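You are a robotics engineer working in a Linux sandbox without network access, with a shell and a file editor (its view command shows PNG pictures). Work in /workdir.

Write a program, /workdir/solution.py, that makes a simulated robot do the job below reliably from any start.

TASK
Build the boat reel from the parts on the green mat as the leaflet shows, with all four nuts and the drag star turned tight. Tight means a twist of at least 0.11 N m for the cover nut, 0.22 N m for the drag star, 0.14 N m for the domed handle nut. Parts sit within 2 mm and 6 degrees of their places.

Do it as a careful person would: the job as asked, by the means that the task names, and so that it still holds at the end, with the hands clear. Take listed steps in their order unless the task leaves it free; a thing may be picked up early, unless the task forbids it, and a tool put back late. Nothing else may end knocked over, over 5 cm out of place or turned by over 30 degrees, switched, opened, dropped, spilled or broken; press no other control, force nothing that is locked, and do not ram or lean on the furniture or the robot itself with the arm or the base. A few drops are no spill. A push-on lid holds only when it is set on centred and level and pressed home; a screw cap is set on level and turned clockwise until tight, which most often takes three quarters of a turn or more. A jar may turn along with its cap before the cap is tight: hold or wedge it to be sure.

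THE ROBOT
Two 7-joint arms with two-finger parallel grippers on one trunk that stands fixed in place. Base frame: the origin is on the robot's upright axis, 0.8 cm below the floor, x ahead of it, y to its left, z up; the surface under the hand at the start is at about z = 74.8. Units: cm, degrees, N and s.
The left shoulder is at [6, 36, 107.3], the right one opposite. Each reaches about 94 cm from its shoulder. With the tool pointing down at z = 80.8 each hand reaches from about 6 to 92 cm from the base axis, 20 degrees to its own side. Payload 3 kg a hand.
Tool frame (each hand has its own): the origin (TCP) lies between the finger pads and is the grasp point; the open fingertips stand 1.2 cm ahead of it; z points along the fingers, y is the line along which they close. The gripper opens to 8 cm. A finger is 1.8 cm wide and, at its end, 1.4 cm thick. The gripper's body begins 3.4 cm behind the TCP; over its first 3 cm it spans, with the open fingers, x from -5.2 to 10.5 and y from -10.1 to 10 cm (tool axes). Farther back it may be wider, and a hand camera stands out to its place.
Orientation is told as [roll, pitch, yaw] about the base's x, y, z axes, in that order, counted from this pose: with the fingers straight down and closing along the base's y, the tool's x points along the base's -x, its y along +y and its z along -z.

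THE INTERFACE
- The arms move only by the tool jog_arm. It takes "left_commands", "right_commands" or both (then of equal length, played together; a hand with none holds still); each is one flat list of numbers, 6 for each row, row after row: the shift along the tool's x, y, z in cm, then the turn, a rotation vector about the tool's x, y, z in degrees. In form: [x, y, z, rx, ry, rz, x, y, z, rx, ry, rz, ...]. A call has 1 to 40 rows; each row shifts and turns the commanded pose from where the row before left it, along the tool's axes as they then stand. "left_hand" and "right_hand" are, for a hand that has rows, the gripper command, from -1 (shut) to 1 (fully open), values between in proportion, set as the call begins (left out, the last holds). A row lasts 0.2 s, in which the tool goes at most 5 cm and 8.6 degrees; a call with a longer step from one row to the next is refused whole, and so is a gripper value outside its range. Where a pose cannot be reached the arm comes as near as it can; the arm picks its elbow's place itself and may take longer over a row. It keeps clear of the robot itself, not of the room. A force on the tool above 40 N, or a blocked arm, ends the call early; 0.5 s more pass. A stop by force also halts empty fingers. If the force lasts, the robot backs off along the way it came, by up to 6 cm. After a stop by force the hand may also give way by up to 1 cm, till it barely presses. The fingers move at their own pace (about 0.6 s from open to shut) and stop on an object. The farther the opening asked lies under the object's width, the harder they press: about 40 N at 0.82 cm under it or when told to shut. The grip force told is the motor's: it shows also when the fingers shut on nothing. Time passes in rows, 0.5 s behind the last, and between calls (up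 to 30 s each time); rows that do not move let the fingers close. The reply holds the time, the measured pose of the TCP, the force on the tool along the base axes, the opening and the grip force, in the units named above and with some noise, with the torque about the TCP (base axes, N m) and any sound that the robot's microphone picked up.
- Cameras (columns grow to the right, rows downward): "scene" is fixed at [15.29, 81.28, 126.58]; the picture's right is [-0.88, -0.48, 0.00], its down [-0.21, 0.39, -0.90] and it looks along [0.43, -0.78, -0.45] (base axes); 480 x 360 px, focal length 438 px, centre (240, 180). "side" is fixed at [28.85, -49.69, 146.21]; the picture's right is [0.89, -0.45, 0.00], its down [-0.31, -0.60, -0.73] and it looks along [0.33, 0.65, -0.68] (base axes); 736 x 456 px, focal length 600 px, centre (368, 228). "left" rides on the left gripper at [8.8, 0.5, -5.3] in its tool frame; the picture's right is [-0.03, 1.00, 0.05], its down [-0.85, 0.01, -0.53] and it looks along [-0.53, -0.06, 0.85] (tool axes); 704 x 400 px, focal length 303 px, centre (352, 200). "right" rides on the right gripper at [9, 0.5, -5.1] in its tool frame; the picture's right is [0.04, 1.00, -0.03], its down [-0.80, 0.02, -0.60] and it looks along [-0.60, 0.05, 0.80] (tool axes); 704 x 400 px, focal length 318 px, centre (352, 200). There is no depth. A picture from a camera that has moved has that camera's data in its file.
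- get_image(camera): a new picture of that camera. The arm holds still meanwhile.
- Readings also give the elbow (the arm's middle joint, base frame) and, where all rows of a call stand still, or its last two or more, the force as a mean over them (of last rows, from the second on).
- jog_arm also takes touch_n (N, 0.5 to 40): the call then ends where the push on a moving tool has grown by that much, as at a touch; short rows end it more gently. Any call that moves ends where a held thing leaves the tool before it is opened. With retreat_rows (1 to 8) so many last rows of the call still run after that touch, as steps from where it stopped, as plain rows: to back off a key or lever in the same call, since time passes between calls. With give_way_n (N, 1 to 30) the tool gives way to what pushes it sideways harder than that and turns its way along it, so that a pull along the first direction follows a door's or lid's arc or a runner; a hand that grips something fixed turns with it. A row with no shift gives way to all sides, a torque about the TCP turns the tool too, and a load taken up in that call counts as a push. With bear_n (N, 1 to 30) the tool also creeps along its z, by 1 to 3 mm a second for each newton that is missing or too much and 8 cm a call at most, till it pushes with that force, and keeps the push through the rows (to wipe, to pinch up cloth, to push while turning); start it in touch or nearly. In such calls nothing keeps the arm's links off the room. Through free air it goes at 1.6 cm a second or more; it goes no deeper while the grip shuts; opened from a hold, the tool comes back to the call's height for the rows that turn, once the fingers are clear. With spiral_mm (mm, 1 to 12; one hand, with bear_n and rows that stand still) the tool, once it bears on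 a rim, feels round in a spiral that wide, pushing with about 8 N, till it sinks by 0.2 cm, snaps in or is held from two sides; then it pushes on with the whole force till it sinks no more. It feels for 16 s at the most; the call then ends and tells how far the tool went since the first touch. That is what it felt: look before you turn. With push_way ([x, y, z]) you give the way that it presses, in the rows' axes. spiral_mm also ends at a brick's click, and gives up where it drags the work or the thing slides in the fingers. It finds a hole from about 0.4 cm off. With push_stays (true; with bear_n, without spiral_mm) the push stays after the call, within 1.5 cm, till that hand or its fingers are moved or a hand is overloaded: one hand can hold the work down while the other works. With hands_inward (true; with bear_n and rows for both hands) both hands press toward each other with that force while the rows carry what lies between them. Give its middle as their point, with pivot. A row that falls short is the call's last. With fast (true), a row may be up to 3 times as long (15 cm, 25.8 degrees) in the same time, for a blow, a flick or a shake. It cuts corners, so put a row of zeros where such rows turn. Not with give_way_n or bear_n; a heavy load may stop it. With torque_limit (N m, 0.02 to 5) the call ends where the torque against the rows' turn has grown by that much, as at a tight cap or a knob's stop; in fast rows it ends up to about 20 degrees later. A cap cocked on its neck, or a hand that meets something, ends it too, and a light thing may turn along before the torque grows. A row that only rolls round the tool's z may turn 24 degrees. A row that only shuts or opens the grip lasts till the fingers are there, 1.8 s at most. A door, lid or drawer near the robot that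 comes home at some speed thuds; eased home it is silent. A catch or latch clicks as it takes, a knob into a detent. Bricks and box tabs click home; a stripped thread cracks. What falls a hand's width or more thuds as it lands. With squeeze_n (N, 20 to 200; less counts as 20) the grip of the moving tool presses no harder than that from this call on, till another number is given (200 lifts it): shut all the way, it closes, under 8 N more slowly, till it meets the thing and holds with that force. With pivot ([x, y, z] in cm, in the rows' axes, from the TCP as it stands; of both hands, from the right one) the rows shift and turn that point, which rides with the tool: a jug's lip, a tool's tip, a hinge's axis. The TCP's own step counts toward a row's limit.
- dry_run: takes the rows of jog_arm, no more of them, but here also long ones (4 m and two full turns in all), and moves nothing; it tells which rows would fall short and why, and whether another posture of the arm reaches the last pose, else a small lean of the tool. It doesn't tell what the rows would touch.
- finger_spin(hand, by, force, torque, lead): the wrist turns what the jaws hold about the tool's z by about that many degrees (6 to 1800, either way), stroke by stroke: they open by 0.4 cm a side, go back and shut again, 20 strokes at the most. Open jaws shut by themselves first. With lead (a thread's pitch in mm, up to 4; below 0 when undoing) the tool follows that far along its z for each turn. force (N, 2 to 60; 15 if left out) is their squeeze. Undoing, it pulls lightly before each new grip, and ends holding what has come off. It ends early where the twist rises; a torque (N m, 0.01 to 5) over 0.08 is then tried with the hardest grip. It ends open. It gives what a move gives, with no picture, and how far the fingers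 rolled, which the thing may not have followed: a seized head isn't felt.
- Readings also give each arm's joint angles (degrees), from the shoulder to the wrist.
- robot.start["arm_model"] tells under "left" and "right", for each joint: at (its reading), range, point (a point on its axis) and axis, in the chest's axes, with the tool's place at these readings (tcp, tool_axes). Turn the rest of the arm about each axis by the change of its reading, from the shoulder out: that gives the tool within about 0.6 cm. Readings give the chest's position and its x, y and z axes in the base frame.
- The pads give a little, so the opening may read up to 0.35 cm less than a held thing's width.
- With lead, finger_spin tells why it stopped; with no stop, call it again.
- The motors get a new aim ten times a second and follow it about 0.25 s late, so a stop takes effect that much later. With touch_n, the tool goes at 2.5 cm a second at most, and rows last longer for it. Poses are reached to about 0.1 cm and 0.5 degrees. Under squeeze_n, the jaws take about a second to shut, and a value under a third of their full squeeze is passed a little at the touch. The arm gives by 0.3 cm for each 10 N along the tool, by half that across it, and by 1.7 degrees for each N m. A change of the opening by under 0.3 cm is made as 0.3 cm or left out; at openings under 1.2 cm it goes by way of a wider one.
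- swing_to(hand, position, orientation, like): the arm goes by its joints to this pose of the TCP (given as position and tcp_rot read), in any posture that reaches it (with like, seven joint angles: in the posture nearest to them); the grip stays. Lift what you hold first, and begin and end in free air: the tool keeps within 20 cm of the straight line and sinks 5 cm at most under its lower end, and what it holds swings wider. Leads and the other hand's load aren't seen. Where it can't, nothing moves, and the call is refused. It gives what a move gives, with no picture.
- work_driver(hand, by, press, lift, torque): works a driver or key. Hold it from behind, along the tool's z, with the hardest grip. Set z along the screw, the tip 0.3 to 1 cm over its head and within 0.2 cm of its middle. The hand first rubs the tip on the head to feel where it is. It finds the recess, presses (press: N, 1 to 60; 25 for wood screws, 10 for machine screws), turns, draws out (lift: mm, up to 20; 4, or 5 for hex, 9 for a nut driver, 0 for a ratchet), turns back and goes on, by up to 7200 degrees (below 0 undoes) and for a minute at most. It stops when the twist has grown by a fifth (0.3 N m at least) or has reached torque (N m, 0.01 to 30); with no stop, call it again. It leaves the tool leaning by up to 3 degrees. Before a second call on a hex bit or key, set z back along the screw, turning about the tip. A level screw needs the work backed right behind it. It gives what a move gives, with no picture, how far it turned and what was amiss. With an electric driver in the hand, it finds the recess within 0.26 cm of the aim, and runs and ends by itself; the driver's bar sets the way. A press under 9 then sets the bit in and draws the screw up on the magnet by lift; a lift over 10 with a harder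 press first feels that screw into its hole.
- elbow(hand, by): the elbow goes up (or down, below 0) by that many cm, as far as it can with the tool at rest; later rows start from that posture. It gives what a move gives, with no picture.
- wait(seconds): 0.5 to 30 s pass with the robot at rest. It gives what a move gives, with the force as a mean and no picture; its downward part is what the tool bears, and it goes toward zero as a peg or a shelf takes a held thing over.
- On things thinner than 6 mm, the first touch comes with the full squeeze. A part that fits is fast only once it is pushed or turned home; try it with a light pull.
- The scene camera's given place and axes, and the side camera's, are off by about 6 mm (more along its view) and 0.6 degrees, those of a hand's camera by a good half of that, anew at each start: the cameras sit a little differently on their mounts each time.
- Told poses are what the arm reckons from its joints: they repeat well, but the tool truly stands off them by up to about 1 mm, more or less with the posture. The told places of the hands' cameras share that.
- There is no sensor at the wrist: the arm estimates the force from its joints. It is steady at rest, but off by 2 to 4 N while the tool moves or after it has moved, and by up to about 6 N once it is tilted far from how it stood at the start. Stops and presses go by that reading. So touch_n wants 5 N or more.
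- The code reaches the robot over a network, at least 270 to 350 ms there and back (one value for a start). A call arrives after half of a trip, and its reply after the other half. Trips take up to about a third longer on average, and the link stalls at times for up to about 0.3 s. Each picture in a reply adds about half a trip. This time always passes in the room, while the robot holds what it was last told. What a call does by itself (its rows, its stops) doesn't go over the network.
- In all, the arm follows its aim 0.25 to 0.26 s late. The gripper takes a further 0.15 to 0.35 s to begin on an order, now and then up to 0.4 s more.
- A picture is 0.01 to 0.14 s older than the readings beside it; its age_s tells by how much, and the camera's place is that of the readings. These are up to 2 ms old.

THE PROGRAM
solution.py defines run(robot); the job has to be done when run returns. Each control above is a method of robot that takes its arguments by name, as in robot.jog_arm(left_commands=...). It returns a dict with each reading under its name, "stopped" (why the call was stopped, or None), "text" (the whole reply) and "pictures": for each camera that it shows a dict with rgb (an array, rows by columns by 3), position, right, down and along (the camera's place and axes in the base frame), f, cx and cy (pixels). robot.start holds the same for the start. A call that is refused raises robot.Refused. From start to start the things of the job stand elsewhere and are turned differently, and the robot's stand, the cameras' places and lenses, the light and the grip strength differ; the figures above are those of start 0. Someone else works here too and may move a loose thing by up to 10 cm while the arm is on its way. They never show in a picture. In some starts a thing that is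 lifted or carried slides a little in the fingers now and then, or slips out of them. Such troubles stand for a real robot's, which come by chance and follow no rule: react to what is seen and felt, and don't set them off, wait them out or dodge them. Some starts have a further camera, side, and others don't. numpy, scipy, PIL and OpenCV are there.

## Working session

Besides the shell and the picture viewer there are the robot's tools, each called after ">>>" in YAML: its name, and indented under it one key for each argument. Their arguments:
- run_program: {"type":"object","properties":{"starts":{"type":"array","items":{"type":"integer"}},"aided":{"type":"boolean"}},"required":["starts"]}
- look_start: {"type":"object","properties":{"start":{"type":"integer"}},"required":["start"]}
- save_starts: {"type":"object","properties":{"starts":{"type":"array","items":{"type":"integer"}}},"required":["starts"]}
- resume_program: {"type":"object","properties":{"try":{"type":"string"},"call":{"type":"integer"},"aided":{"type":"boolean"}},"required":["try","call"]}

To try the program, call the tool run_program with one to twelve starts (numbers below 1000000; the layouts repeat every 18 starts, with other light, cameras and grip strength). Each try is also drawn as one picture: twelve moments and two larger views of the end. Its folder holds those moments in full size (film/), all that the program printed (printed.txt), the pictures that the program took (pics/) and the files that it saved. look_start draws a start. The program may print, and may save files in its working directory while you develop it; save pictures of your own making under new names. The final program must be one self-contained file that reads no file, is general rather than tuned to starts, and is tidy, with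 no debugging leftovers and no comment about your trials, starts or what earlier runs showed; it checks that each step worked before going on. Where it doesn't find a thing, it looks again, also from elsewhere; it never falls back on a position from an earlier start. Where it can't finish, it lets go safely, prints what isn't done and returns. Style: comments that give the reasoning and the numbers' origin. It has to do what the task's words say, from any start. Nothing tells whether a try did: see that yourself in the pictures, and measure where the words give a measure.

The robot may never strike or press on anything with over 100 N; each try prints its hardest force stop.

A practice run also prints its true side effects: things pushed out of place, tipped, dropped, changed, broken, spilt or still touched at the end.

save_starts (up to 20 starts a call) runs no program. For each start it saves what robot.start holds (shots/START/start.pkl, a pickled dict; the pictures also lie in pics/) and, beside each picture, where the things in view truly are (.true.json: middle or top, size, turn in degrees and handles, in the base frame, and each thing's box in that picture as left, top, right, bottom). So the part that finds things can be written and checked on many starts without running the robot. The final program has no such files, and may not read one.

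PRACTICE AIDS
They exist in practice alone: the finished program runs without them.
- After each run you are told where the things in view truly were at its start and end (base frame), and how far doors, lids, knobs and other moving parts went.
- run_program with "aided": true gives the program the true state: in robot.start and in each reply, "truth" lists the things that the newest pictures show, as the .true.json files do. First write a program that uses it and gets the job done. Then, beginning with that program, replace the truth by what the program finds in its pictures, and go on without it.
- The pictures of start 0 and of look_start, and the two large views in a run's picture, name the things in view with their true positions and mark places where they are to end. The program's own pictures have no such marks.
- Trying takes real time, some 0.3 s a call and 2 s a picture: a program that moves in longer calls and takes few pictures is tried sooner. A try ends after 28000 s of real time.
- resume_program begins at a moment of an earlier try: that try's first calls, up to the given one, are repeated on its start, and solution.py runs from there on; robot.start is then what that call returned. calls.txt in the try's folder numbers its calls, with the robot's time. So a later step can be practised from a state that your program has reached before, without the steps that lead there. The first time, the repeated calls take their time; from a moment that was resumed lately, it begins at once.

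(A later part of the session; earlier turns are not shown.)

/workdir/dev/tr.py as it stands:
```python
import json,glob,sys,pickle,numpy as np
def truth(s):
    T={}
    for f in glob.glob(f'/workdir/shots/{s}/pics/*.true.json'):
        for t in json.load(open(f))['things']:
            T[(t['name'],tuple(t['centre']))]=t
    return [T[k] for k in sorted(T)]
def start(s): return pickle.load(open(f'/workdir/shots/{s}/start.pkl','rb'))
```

View /workdir/v/a.png

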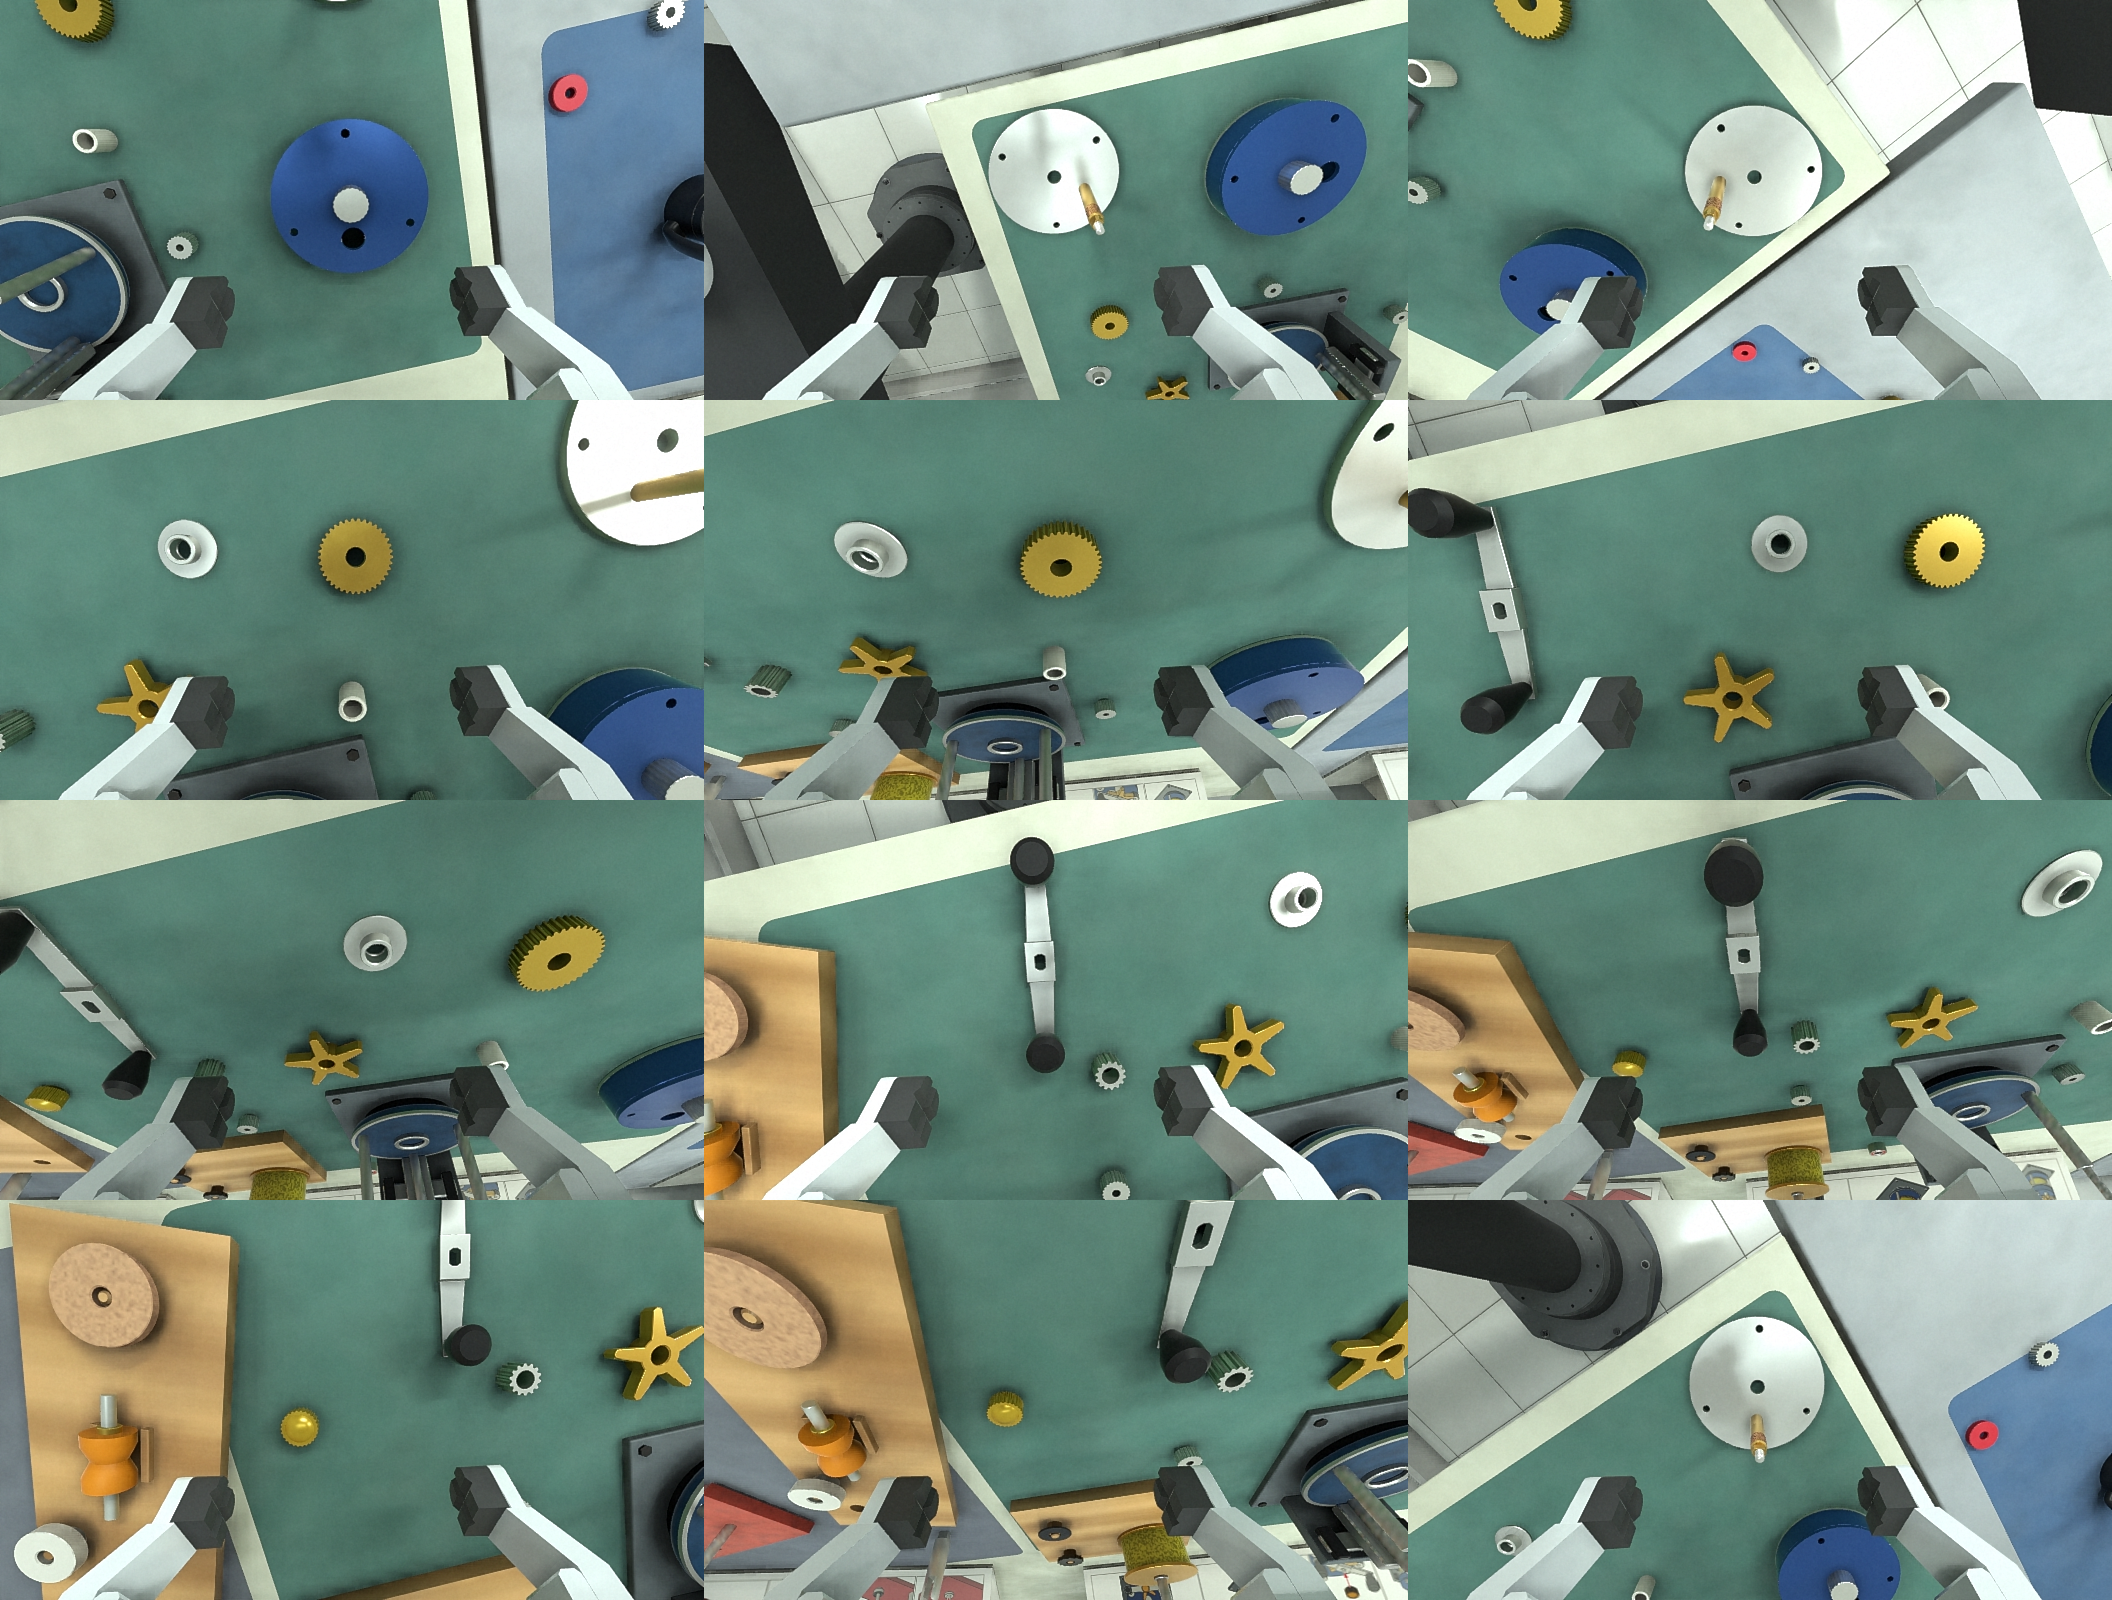

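View /workdir/v/b.png

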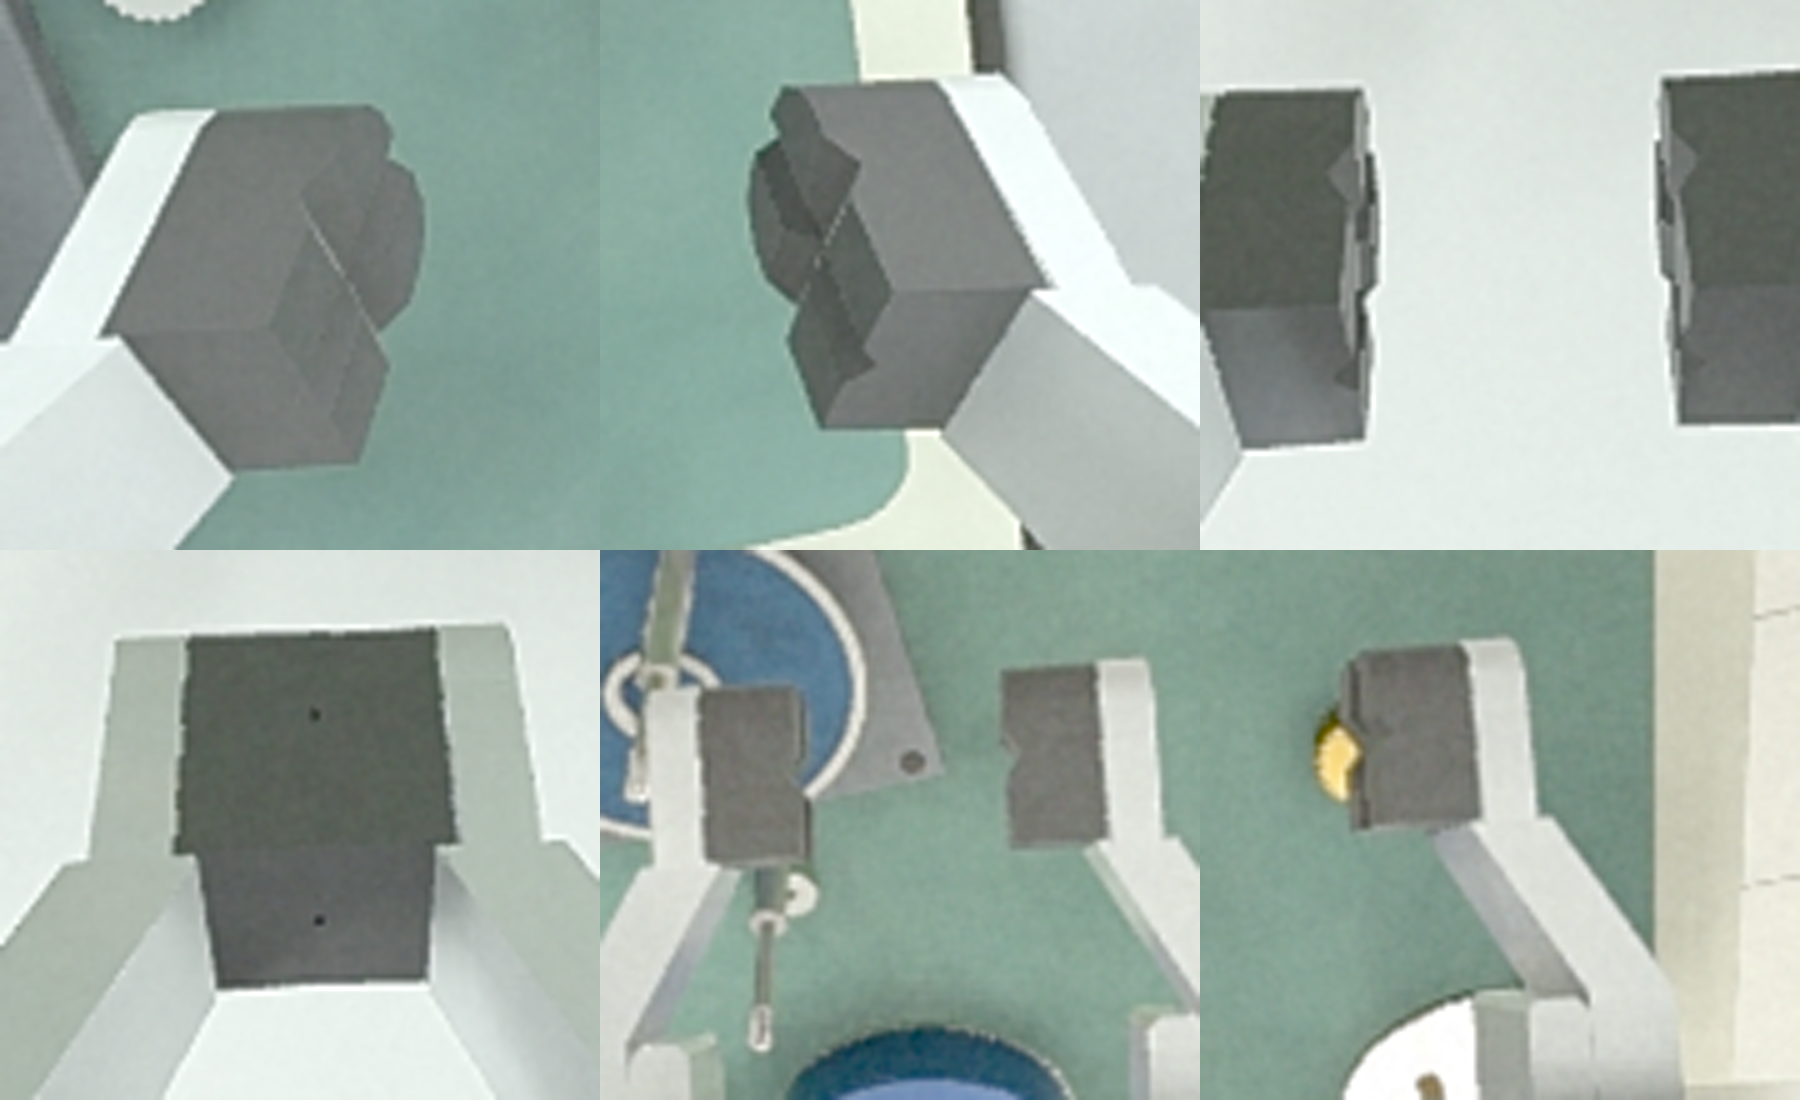

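```bash
cd /workdir && cat > dev/vw.py <<'E'
import pickle,numpy as np,cv2
np.set_printoptions(suppress=True,precision=3,linewidth=200)
def sv(n,ims,c):
    ims=list(ims)
    h=max(i.shape[0] for i in ims); w=max(i.shape[1] for i in ims)
    ims=[np.pad(i if i.ndim==3 else np.dstack([i]*3),((0,h-i.shape[0]),(0,w-i.shape[1]),(0,0))) for i in ims]
    while len(ims)%c: ims.append(ims[0]*0)
    cv2.imwrite('/workdir/v/'+n+'.png',np.vstack([np.hstack(ims[i:i+c]) for i in range(0,len(ims),c)])[...,::-1])
def zoom(im,x,y,w,h,s,g=0.8,ticks=True):
    im=np.pad(im,((400,400),(400,400),(0,0)))[400+y:400+y+h,400+x:400+x+w]
    o=cv2.resize((255*(im/255.)**g).astype('u1'),None,fx=s,fy=s,interpolation=cv2.INTER_CUBIC)
    if ticks:
        for u in range((x+19)//20*20,x+w,20):
            X=int((u-x+.5)*s); cv2.line(o,(X,0),(X,6),(255,255,0),1); cv2.putText(o,str(u),(X-12,18),0,.4,(255,255,0),1)
        for v in range((y+19)//20*20,y+h,20):
            Y=int((v-y+.5)*s); cv2.line(o,(0,Y),(6,Y),(255,255,0),1); cv2.putText(o,str(v),(8,Y+4),0,.4,(255,255,0),1)
    return o
def load(r,n='log.pkl'):
    import glob
    return pickle.load(open(glob.glob(f'/workdir/runs/{r:03d}_*/')[0]+n,'rb'))
E
cd dev; python3 - <<'E'
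from vw import *
L=load(4); M=load(5)
sv('a',[zoom(L[i]['rgb'],245,85,215,200,3) for i in (1,3,5,7)]+[zoom(M[7]['rgb'],290,110,129,120,5),zoom(L[20]['rgb'],250,80,215,200,3)],3)
E
```

```text
(no output)
```

View /workdir/v/a.png

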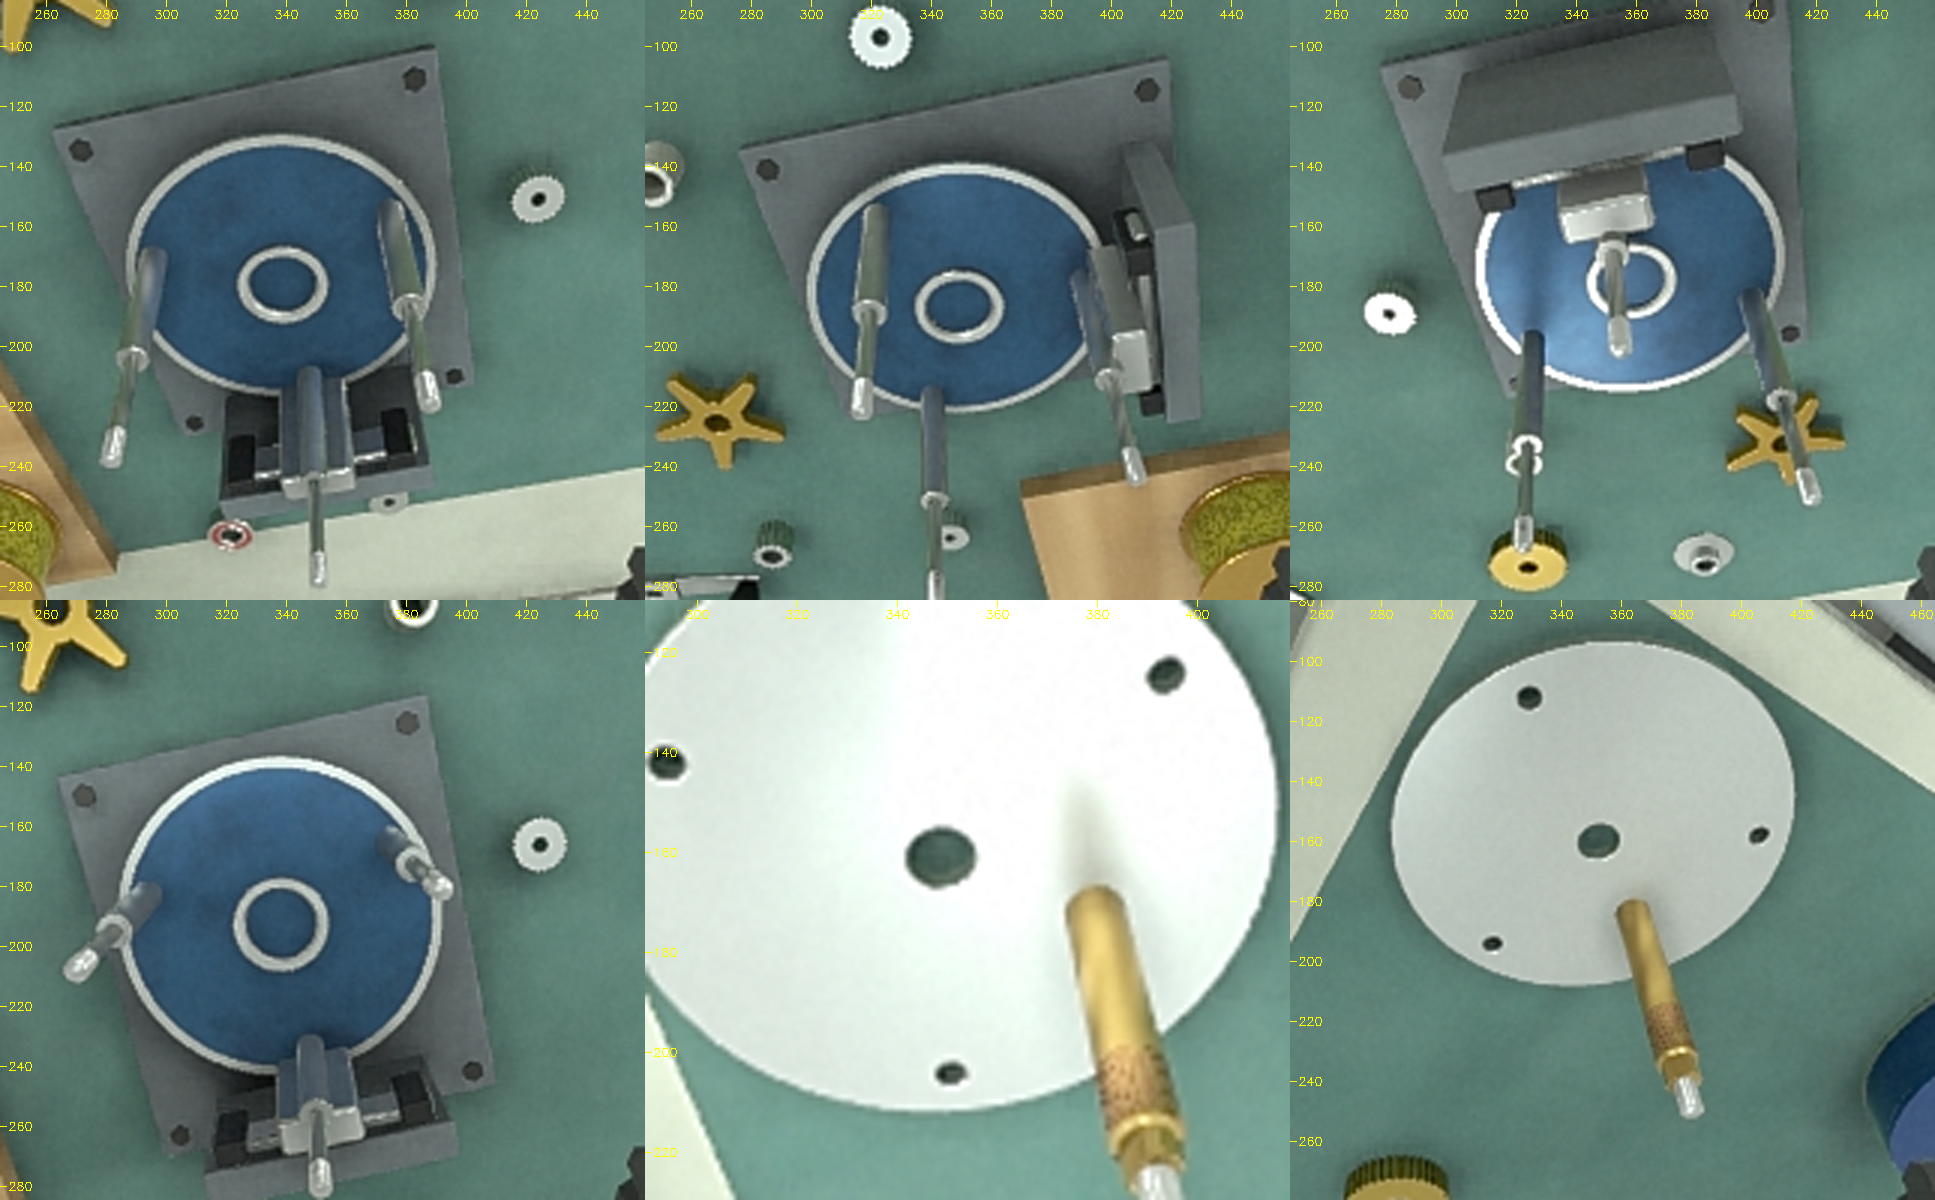

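```bash
cd /workdir/dev; cat > tri.py <<'E'
from vw import *
from scipy.spatial.transform import Rotation as Rot
CAL={'left':np.array([-0.07,-0.077,0.439,0.032,0.563,-0.321]),'right':np.zeros(6)}
def pose(p):
    x=CAL[p['arm']]; C=np.array([p['right'],p['down'],p['along']]).T
    return p['position']+C@x[:3], C@Rot.from_rotvec(x[3:],degrees=True).as_matrix()
def tri(obs):
    A=np.zeros((3,3));b=np.zeros(3)
    for p,(u,v) in obs:
        P,C=pose(p); r=C@[(u-352)/p['f'],(v-200)/p['f'],1]; r/=np.linalg.norm(r)
        M=np.eye(3)-np.outer(r,r); A+=M; b+=M@P
    return np.linalg.solve(A,b)
E
python3 - <<'E'
from tri import *
L=load(4); V=[L[i] for i in (1,3,5,7)]
def o(x,y):
    k=x//645+3*(y//600); return V[k],(x%645/3+245,y%600/3+85)
D=dict(cup=[(283,285),(959,306),(1631,280),(281,925)],tA=[(112,460),(1811,498),(74,970)],tB=[(431,405),(861,410),(1523,546),(441,887)],tF=[(319,580),(1137,478),(1620,349),(321,1187)],
sA=[(132,358),(935,499),(1780,398),(114,931)],sB=[(409,307),(872,309),(1527,445),(411,862)],sF=[(315,478),(1109,378),(1613,249),(317,1113)],
b1=[(414,79),(767,170),(407,723)],b2=[(454,376),(1147,90),(1410,87),(472,1071)],b3=[(81,150),(1790,333),(84,796)],b4=[(194,423),(180,1136)],c1=[(435,48),(738,149),(427,696)],c2=[(473,383),(1168,60),(1381,67),(494,1084)],
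w1=[(1155,229),(1452,192)],w2=[(1195,223),(1443,155)],w3=[(1200,417),(1738,95)],k1=[(1113,338),(1564,241)],k2=[(1143,331),(1558,207)])
X={k:tri([o(*a) for a in v]) for k,v in D.items()}
c=X['cup']; d=X['sF']-c; a=np.arctan2(d[1],d[0]); print(c,np.degrees(a)); R=Rot.from_euler('z',-a).as_matrix()
for k in X: print(k,R@(X[k]-[c[0],c[1],73.13])/.97)
from tr import *
import collections
S=collections.defaultdict(list)
for s in range(18):
    T=truth(s); g={t['name']:t for t in T}
    sc=(g['gear bridge']['size'][0]+g['gear cover']['size'][0]+g['twin grip handle']['size'][0]+g['boat reel spool']['size'][0]+g['boat reel spool']['size'][2]+g['gear bridge']['size'][2])/(10+10.04+10.85+6.85+7.1+7.24)
    print(s,round(sc,3),end='; ')
    for t in T: S[t['name']].append(np.array(t['size'])/sc)
print()
for k in S: print(k,np.mean(S[k],0))
E
```

```text
[61.43  20.877 75.628] 11.395578809773701
cup [0.    0.    2.575]
tA [-1.768 -3.82  11.167]
tB [-1.792  3.778 11.164]
tF [ 4.158 -0.002 11.136]
sA [-1.758 -3.807  7.367]
sB [-1.785  3.778  7.376]
sF [4.196 0.    7.296]
b1 [-5.1    5.221  0.648]
b2 [6.983 5.264 0.641]
b3 [-5.056 -5.287  0.625]
b4 [ 7.022 -5.276  0.654]
c1 [-5.796  6.003  0.425]
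c2 [7.696 5.967 0.464]
w1 [5.968 3.734 5.953]
w2 [7.007 3.651 5.941]
w3 [ 6.973 -3.632  5.936]
k1 [4.469 1.144 6.941]
k2 [5.344 1.077 6.779]
0 1.023; 1 0.979; 2 1.008; 3 0.998; 4 0.968; 5 0.985; 6 0.998; 7 0.987; 8 1.004; 9 0.958; 10 1.014; 11 0.958; 12 0.956; 13 1.008; 14 0.987; 15 0.97; 16 0.968; 17 0.995; 
boat reel spool [6.873 6.873 7.115]
brass drive gear [3.456 3.456 0.979]
carbon drag disc [3.119 3.119 0.203]
cover nut [1.616 1.616 1.17 ]
dark ratchet wheel [2.685 2.685 0.405]
domed handle nut [1.897 1.897 1.425]
drag star [4.875 5.089 0.979]
gear bridge [10.009 10.009  7.216]
gear cover [10.031 10.031  3.693]
pinion gear [1.52  1.52  1.463]
pressure plate [2.921 2.921 0.878]
red sealed bearing [2.145 2.145 0.979]
twin grip handle [10.836  1.88   2.921]
white spacer sleeve [1.441 1.441 1.66 ]
```

```bash
mkdir -p /workdir/src && cd /workdir && cat > src/00_head.py <<'E'
"""Builds the boat reel from the parts on the green mat, in the leaflet's order.

Every part is found by fitting an edge model of it to the hand cameras' pictures. It is
measured again in the fingers, brought over its place, lowered by feel, and looked at once
it is let go. Units: cm, degrees, N.
"""
import itertools
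import math

import cv2
import numpy as np
from scipy import ndimage
from scipy.spatial.transform import Rotation

UP = np.array([0.0, 0.0, 1.0])


class Failed(Exception):
    """A step did not work."""


# ---------------------------------------------------------------- geometry

def norm(v):
    return np.linalg.norm(v, axis=-1)


def unit(v):
    return np.asarray(v, float) / np.maximum(norm(v), 1e-12)[..., None]


def turn(rotvec):
    return Rotation.from_rotvec(rotvec, degrees=True).as_matrix()


def rotvec_of(R):
    return Rotation.from_matrix(R).as_rotvec(degrees=True)


def about_z(angle):
    return turn([0, 0, angle])


def heading(angle):
    return np.array([math.cos(math.radians(angle)), math.sin(math.radians(angle)), 0.0])


def azimuth(v):
    return math.degrees(math.atan2(v[1], v[0]))


def wrap(angle, period=360.0):
    return (angle + period / 2) % period - period / 2


def swing(a, b):
    """The shortest rotation that takes direction a to direction b."""
    axis = np.cross(a, b)
    angle = math.degrees(math.atan2(norm(axis), np.dot(a, b)))
    return turn(unit(axis if norm(axis) > 1e-9 else np.cross(a, [0.6, 0.8, 0.0])) * angle)


class Pose:
    """A place p and axes R (as columns)."""

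    def __init__(self, p=(0, 0, 0), R=np.eye(3)):
        self.p, self.R = np.array(p, float), np.array(R, float)

    def __call__(self, points):
        return np.asarray(points, float) @ self.R.T + self.p

    def __mul__(self, other):
        return Pose(self(other.p), self.R @ other.R)

    def inverse(self):
        return Pose(-self.R.T @ self.p, self.R.T)

    def moved(self, shift):
        return Pose(self.p + shift, self.R)

    @property
    def yaw(self):
        return azimuth(self.R[:, 0])

    @property
    def tilt(self):
        return math.degrees(math.acos(np.clip(self.R[2, 2], -1, 1)))


E
cat > src/10_solids.py <<'E'
# ---------------------------------------------------------------- solids and their edges
# An edge is a table with one row for each sample: point (3), tangent (3), and the side that
# is brighter when one walks along it, seen from above: 1 left, -1 right, 0 not known.

SAMPLE = 0.16  # spacing of the samples: some 3 px from 15 cm away


def line_edge(a, b, bright=0):
    a, b = np.array(a, float), np.array(b, float)
    n = int(np.clip(norm(b - a) / SAMPLE, 1, 16))
    t = (np.arange(n)[:, None] + 0.5) / n
    return np.c_[a + t * (b - a), np.tile(unit(b - a), (n, 1)), np.full(n, bright)]


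def circle_edge(x, y, z, r, bright=0):
    n = int(np.clip(2 * math.pi * r / SAMPLE, 20, 90))
    a = np.arange(n) * 2 * math.pi / n
    c, s = np.cos(a), np.sin(a)
    return np.c_[x + r * c, y + r * s, np.full(n, z), -s, c, np.zeros(n), np.full(n, bright)]


def span(origin, step, low, high):
    """The range of t in which origin + t * step lies between low and high."""
    step = np.where(abs(step) < 1e-9, 1e-9, step)
    a, b = (low - origin) / step, (high - origin) / step
    return np.minimum(a, b), np.maximum(a, b)


class Rod:
    """An upright cylinder with bores (x, y, radius). `show` names the edges that a picture
    has: t(op rim), b(ottom rim), s(ides), h(oles); capitals where the top is the brighter side."""

    def __init__(self, r, z0, z1, show='', at=(0, 0), bores=()):
        self.r, self.z0, self.z1, self.show = r, z0, z1, show
        self.at, self.bores = np.array(at, float)[:2], bores

    def edges(self, eye):
        out = []
        if 't' in self.show.lower():
            out.append(circle_edge(*self.at, self.z1, self.r, int('T' in self.show)))
        if 'b' in self.show:
            out.append(circle_edge(*self.at, self.z0, self.r))
        if 'h' in self.show.lower():
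            out += [circle_edge(x, y, self.z1, r, -int('H' in self.show)) for x, y, r in self.bores]
        way = eye[:2] - self.at
        if 's' in self.show and norm(way) > 1.2 * self.r:
            half = math.degrees(math.acos(self.r / norm(way)))
            for side in (-half, half):
                x, y = self.at + self.r * heading(azimuth(way) + side)[:2]
                out.append(line_edge((x, y, self.z0), (x, y, self.z1)))
        return out

    def hides(self, points, eye):
        ray = eye - points
        t0, t1 = np.clip(span(points[:, 2], ray[:, 2], self.z0 + 0.004, self.z1 - 0.004), 0, 1)
        start, flat = points[:, :2], ray[:, :2]
        t = np.clip(((self.at - start) * flat).sum(1) / np.maximum((flat * flat).sum(1), 1e-9), t0, t1)
        hit = (t1 > t0) & (norm(start + t[:, None] * flat - self.at) < self.r - 0.004)
        for x, y, r in self.bores:
            hit &= np.maximum(norm(start + t0[:, None] * flat - (x, y)),
                              norm(start + t1[:, None] * flat - (x, y))) > r + 0.004
        return hit

    def distance(self, points):
        side = norm(points[..., :2] - self.at) - self.r
        end = abs(points[..., 2] - (self.z0 + self.z1) / 2) - (self.z1 - self.z0) / 2
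        return np.hypot(np.maximum(side, 0), np.maximum(end, 0)) + np.minimum(np.maximum(side, end), 0)


class Block:
    """A box between two corners; `show` 't' if its top rim is seen."""

    def __init__(self, low, high, show=''):
        self.low, self.high, self.show = np.array(low, float), np.array(high, float), show

    def edges(self, eye):
        (x0, y0, _), (x1, y1, z) = self.low, self.high
        return Outline([(x0, y0), (x1, y0), (x1, y1), (x0, y1)], z).edges(eye) if self.show else []

    def hides(self, points, eye):
        t0, t1 = span(points, eye - points, self.low + 0.004, self.high - 0.004)
        return np.maximum(t0.max(1), 0) < np.minimum(t1.min(1), 1)

    def distance(self, points):
        d = abs(points - (self.low + self.high) / 2) - (self.high - self.low) / 2
        return norm(np.maximum(d, 0)) + np.minimum(d.max(-1), 0)


class Outline:
    """A closed flat polygon that is seen but has no bulk."""

    def __init__(self, corners, z, bright=0):
        corners = [(x, y, z) for x, y, *_ in corners]
        self.rows = [line_edge(a, b, bright) for a, b in zip(corners, corners[1:] + corners[:1])]

    def edges(self, eye):
        return self.rows

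    def hides(self, points, eye):
        return np.zeros(len(points), bool)

    def distance(self, points):
        return np.full(points.shape[:-1], np.inf)


class Body:
    """A shape (a list of solids) at a pose, in a size."""

    def __init__(self, shape, pose, scale=1.0):
        self.shape, self.pose, self.scale = shape, pose, scale

    def at(self, pose):
        return Body(self.shape, pose, self.scale)

    def point(self, local):
        return self.pose(np.asarray(local, float) * self.scale)

    def local(self, points):
        return (np.asarray(points) - self.pose.p) @ self.pose.R / self.scale

    def hides(self, points, eye):
        points, eye = self.local(points), self.local(eye)
        return np.any([solid.hides(points, eye) for solid in self.shape], axis=0)

    def distance(self, points):
        points = self.local(points)
        return np.min([solid.distance(points) for solid in self.shape], axis=0) * self.scale

    def edges(self, view, others=()):
        """The edge samples, in the body's own axes, that the view can see."""
        eye = view.pose.p
        rows = np.vstack([edge for solid in self.shape for edge in solid.edges(self.local(eye))])
        rows = rows[view.shows(self.point(rows[:, :3]))]
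        for body in (self, *others):
            rows = rows[~body.hides(self.point(rows[:, :3]), eye)]
        return rows


E
cat > src/30_vision.py <<'E'
# ---------------------------------------------------------------- pictures and model fitting

def sample(image, uv):
    """Bilinear samples of an image at pixel places of any shape (..., 2)."""
    flat = np.asarray(uv, np.float32).reshape(-1, 2)
    grid = np.resize(flat, (len(flat) // 512 + 1, 512, 2))  # cv2.remap wants short rows
    out = cv2.remap(image, grid, None, cv2.INTER_LINEAR, borderMode=cv2.BORDER_REPLICATE)
    return out.reshape(-1, *image.shape[2:])[:len(flat)].reshape(*np.shape(uv)[:-1], *image.shape[2:])


class Camera:
    """A hand camera. `error` is how it truly sits against its told pose: a shift and a
    rotation vector in its own axes."""

    def __init__(self, mount):
        self.told_mount, self.error = mount, np.zeros(6)

    @property
    def correction(self):
        return Pose(self.error[:3], turn(self.error[3:]))

    @property
    def mount(self):
        return self.told_mount * self.correction


def told_pose(picture):
    axes = np.array([picture['right'], picture['down'], picture['along']]).T
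    return Pose(picture['position'], Rotation.from_matrix(axes).as_matrix())


class View:
    """One picture of a hand camera, prepared for edge work."""

    def __init__(self, picture, camera, opening):
        self.camera, self.told, self.f = camera, told_pose(picture), picture['f']
        self.centre = np.array([picture['cx'], picture['cy']]) - 0.5
        self.tool = self.told * camera.told_mount.inverse()
        self.opening = opening
        self.rgb = np.asarray(picture['rgb'])
        # On a log scale an edge is as strong in dim light as in bright.
        self.log = np.log(cv2.GaussianBlur(self.rgb.astype(np.float32), (0, 0), 0.6) + 25)
        self.clear = np.zeros(self.rgb.shape[:2], np.uint8)
        self.clear[3:-3, 3:-3] = 1
        for piece in finger_pieces(opening):
            hull = cv2.convexHull(np.rint(self.project(self.tool(piece))).astype(np.int32))
            cv2.fillConvexPoly(self.clear, hull, 0)
            cv2.polylines(self.clear, [hull], True, 0, 5)
        self.fields = {}

    @property
    def pose(self):
        return self.told * self.camera.correction

    def project(self, points):
        pose = self.pose
        q = (np.asarray(points) - pose.p) @ pose.R
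        return q[..., :2] / np.maximum(q[..., 2:], 0.5) * self.f + self.centre

    def on_level(self, uv, z):
        """Where the rays through these pixels meet the level z."""
        pose = self.pose
        q = (np.asarray(uv, float) - self.centre) / self.f
        ray = q @ pose.R[:, :2].T + pose.R[:, 2]
        return pose.p + ray * (z - pose.p[2]) / np.minimum(ray[..., 2:], -1e-3)

    def shows(self, points):
        """Which points fall into the picture and not behind a finger."""
        return sample(self.clear, self.project(points)) > 0

    def field(self, blur):
        """Edge directions as doubled angles; their length goes from 0 (plain) to 1 (clear edge)."""
        if blur not in self.fields:
            image = cv2.GaussianBlur(self.log, (0, 0), blur)
            gx = cv2.Sobel(image, cv2.CV_32F, 1, 0, scale=1 / 8)
            gy = cv2.Sobel(image, cv2.CV_32F, 0, 1, scale=1 / 8)
            xx, yy, xy = (gx * gx).mean(2), (gy * gy).mean(2), (gx * gy).mean(2)
            faint = 0.03 / (0.5 + blur)  # slope of a step of about a tenth in brightness
            self.fields[blur] = np.dstack([xx - yy, 2 * xy]) / (xx + yy + faint ** 2)[..., None]
        return self.fields[blur]

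    def trace(self, body, rows):
        """Pixel places of edge samples, and their normals toward the edge's left side."""
        uv = self.project(body.point(rows[:, :3]))
        along = unit(self.project(body.point(rows[:, :3] + 0.01 * rows[:, 3:6])) - uv)
        return uv, np.c_[along[:, 1], -along[:, 0]]

    def agreement(self, uv, normal, blur):
        """1 where the picture has an edge with that normal, 0 where plain, -1 where one crosses."""
        doubled = np.stack([normal[..., 0] ** 2 - normal[..., 1] ** 2,
                            2 * normal[..., 0] * normal[..., 1]], -1)
        return (sample(self.field(blur), uv) * doubled).sum(-1)

    def nearest_edges(self, uv, normal, bright, reach):
        """How far along each normal the likeliest edge lies, in px, and a weight for it."""
        steps = np.arange(-reach - 1, reach + 1.01, 0.25)
        sideways = np.c_[-normal[:, 1], normal[:, 0]]
        grid = (uv[:, None, None] + steps[None, :, None, None] * normal[:, None, None]
                + np.array([-1.0, 0, 1.0])[None, None, :, None] * sideways[:, None, None])
        profile = sample(self.log, grid).mean(2)
        slope = ndimage.gaussian_filter1d(profile, 2.0, axis=1, order=1, mode='nearest') * 4
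        strength = np.sqrt((slope ** 2).mean(2))
        strength *= slope.mean(2) * bright[:, None] >= 0
        inner = strength[:, 1:-1]
        peaks = inner * (inner >= strength[:, :-2]) * (inner > strength[:, 2:]) * (abs(steps[1:-1]) <= reach)
        i = np.arange(len(uv))
        best = (np.sqrt(peaks) * np.exp(-(steps[1:-1] / reach) ** 2)).argmax(1)
        a, b, c = strength[i, best], strength[i, best + 1], strength[i, best + 2]
        offset = steps[best + 1] + 0.125 * np.clip((c - a) / np.maximum(2 * b - a - c, 1e-9), -1, 1)
        return offset, np.clip((peaks[i, best] - 0.012) / 0.05, 0, 1)


def match(body, views, others=(), blur=0.6):
    """How well the body's edges lie on the pictures' edges: about 0.8 if it is there, 0 if not."""
    scores = []
    for view in views:
        rows = body.edges(view, others)
        if len(rows):
            scores.append(view.agreement(*view.trace(body, rows), blur))
    scores = np.concatenate(scores) if scores else []
    return float(np.sum(scores) / (len(scores) + 5))


def adjust(scene, spread, reaches=(4, 2.5, 1.5, 1.5)):
    """Least squares on edge distances. scene(x) lists (view, body, others) for the unknowns x,
    which start at 0 and are expected within `spread` of it. Returns x and its covariance."""
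    spread = np.asarray(spread, float)
    x, normal_matrix = np.zeros(len(spread)), np.diag(spread ** -2.0)
    for reach in reaches:
        found = []
        for view, body, others in scene(x):
            rows = body.edges(view, others)
            uv, normal = view.trace(body, rows)
            found.append((rows, normal, *view.nearest_edges(uv, normal, rows[:, 6], reach)))

        def across(y):
            return np.concatenate([(view.project(body.point(rows[:, :3])) * normal).sum(1)
                                   for (view, body, _), (rows, normal, _, _) in zip(scene(y), found)])

        here = across(x)
        jacobian = np.array([(across(x + 1e-3 * e) - here) / 1e-3 for e in np.eye(len(x))]).T
        offset = np.concatenate([f[2] for f in found])
        strength = np.concatenate([f[3] for f in found])
        step = np.zeros(len(x))
        for width in np.geomspace(reach, max(0.4, reach / 5), 6):
            weight = strength / (1 + ((offset - jacobian @ step) / width) ** 2) ** 2 / 0.5 ** 2
            normal_matrix = jacobian.T @ (jacobian * weight[:, None]) + np.diag(spread ** -2.0)
            step = np.linalg.solve(normal_matrix, jacobian.T @ (weight * offset) - x / spread ** 2)
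        x = x + step
    return x, np.linalg.inv(normal_matrix)


E
cat > src/20_models.py <<'E'
def finger_pieces(opening):
    """Corners, in the tool frame, of convex pieces that cover the two fingers."""
    half, pieces = opening / 2, []
    for side in (-1, 1):
        tip = [(x, side * (half + y), z) for x in (-0.9, 0.9) for y in (-0.15, 1.3) for z in (-0.6, 1.2)]
        neck = [(x, side * (half + y), z) for x in (-1.05, 1.05)
                for y, z in ((0.7, -0.5), (1.6, -0.5), (1.5, -3.6), (2.7, -2.0), (2.7, -3.6))]
        pieces += [np.array(tip), np.array(neck)]
    return pieces


E
cat > dev/lib.py <<'E'
import glob,sys
for f in sorted(glob.glob('/workdir/src/*.py')): exec(compile(open(f).read(),f,'exec'))
from vw import sv,zoom,load
def mkviews(L,cams=None):
    cams={} if cams is None else cams
    out=[]
    for p in L:
        if p['arm'] not in cams: cams[p['arm']]=Camera(Pose(p['p'],p['R']).inverse()*told_pose(p))
        out.append(View(p,cams[p['arm']],p['w']))
    return out,cams
def draw(view,bodies,size=500,pad=12,g=0.8,others=()):
    rows=[(b,b.edges(view,[o for o in bodies if o is not b]+list(others))) for b in bodies]
    uv=np.vstack([view.trace(b,r)[0] for b,r in rows])
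    if not len(uv): return np.zeros((size,size,3),'u1')
    lo,hi=uv.min(0)-pad,uv.max(0)+pad; w=int(max(hi-lo)); c=((lo+hi-w)/2).astype(int); s=size/w
    im=zoom(view.rgb,c[0],c[1],w,w,s,g,False)
    for q in (uv-c+.5)*s-.5: cv2.circle(im,tuple(np.rint(q*4).astype(int)),5,(255,0,60),-1,cv2.LINE_AA,2)
    return im
E
cat > dev/m1.py <<'E'
from lib import *
import time
V4,cams=mkviews(load(5)); V,_=mkviews(load(4)[:13],cams); cam=cams['left']
e0=np.array([-0.07,-0.077,0.439,0.032,0.563,-0.321]); cam.error=e0.copy()
s=0.945
D=dict(cup_r=1.45,cup_b=1.15,cup_z=2.64,rim_r=5.15,rim_b=4.85,rim_z=2.35,pr=4.3,pa=115,sh=7.55,r1=.45,r2=.25,tip=11.5,x0=-5.95,x1=7.9,y=6.15,pz=.5,w0=6.12,w1=7.17,wy=3.75,wz=6.1)
def frame(d):
    S=[Rod(d['cup_r'],2.2,d['cup_z'],'TH',bores=[(0,0,d['cup_b'])]),Rod(d['rim_r'],2.2,d['rim_z'],'TH',bores=[(0,0,d['rim_b'])]),Rod(5.0,.5,2.2),
       Block((d['x0'],-d['y'],0),(d['x1'],d['y'],d['pz']),'t'),Block((d['w0'],-d['wy'],0),(d['w1'],d['wy'],d['wz']),'t'),Block((4.55,-1.2,2),(6.2,1.2,7.1)),Block((5.3,-3.3,3),(6.2,3.3,5.7))]
    for a in (0,d['pa'],-d['pa']):
        S+=[Rod(d['r1'],2.2,d['sh'],'Ts',heading(a)*d['pr']),Rod(d['r2'],d['sh'],d['tip'],'st',heading(a)*d['pr'])]
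    return S
K=list(D)
def body(x): return Body(frame({k:D[k]+v for k,v in zip(K,x[9:])}),Pose([61.43+x[6],20.877+x[7],73.13],about_z(11.4+x[8])),s)
def scene(x):
    cam.error=e0+x[:6]; b=body(x)
    return [(v,b,()) for v in V[:12]]
t=time.time()
x,C=adjust(scene,[.3]*3+[.5]*3+[1,1,3]+[2 if k=='pa' else .1 for k in K],(3,2,1.5,1.5,1.5)); scene(x); print(time.time()-t)
print(cam.error,x[6:9],np.sqrt(np.diag(C))[:9]); print({k:round(float(D[k]+v),3) for k,v in zip(K,x[9:])})
b=body(x); print([round(match(b,[v]),2) for v in V])
for v in V:
    y,_=adjust(lambda y:[(v,b.at(b.pose.moved([y[0],y[1],y[2]])),())],[1,1,1],(2,1.5)); print(y)
sv('a',[draw(V[i],[b],640) for i in (1,3,5,7,9,11)],3)
E
cd dev; python3 m1.py
```

```text
0.4326589107513428
[ 0.015 -0.115  0.518  0.013  0.379 -0.225] [-0.036  0.006 -0.016] [0.011 0.008 0.005 0.019 0.026 0.039 0.001 0.001 0.048]
{'cup_r': 1.45, 'cup_b': 1.15, 'cup_z': 2.64, 'rim_r': 5.15, 'rim_b': 4.85, 'rim_z': 2.35, 'pr': 4.3, 'pa': 115.0, 'sh': 7.55, 'r1': 0.45, 'r2': 0.25, 'tip': 11.5, 'x0': -5.95, 'x1': 7.9, 'y': 6.15, 'pz': 0.5, 'w0': 6.12, 'w1': 7.17, 'wy': 3.75, 'wz': 6.1}
[0.71, 0.71, 0.71, 0.73, 0.71, 0.68, 0.74, 0.74, 0.75, 0.77, 0.69, 0.67, 0.6]
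[-0.032 -0.009 -0.   ]
[ 0.037  0.007 -0.006]
[ 0.004 -0.012 -0.008]
[ 0.025 -0.007 -0.028]
[-0.004 -0.008 -0.016]
[-0.002 -0.01  -0.025]
[-0.013  0.034  0.014]
[ 0.006 -0.033  0.007]
[-0.019  0.012  0.007]
[-0.007 -0.004  0.021]
[ 0.011 -0.008  0.05 ]
[ 0.043 -0.008  0.004]
[ 0.021  0.022 -0.053]
```

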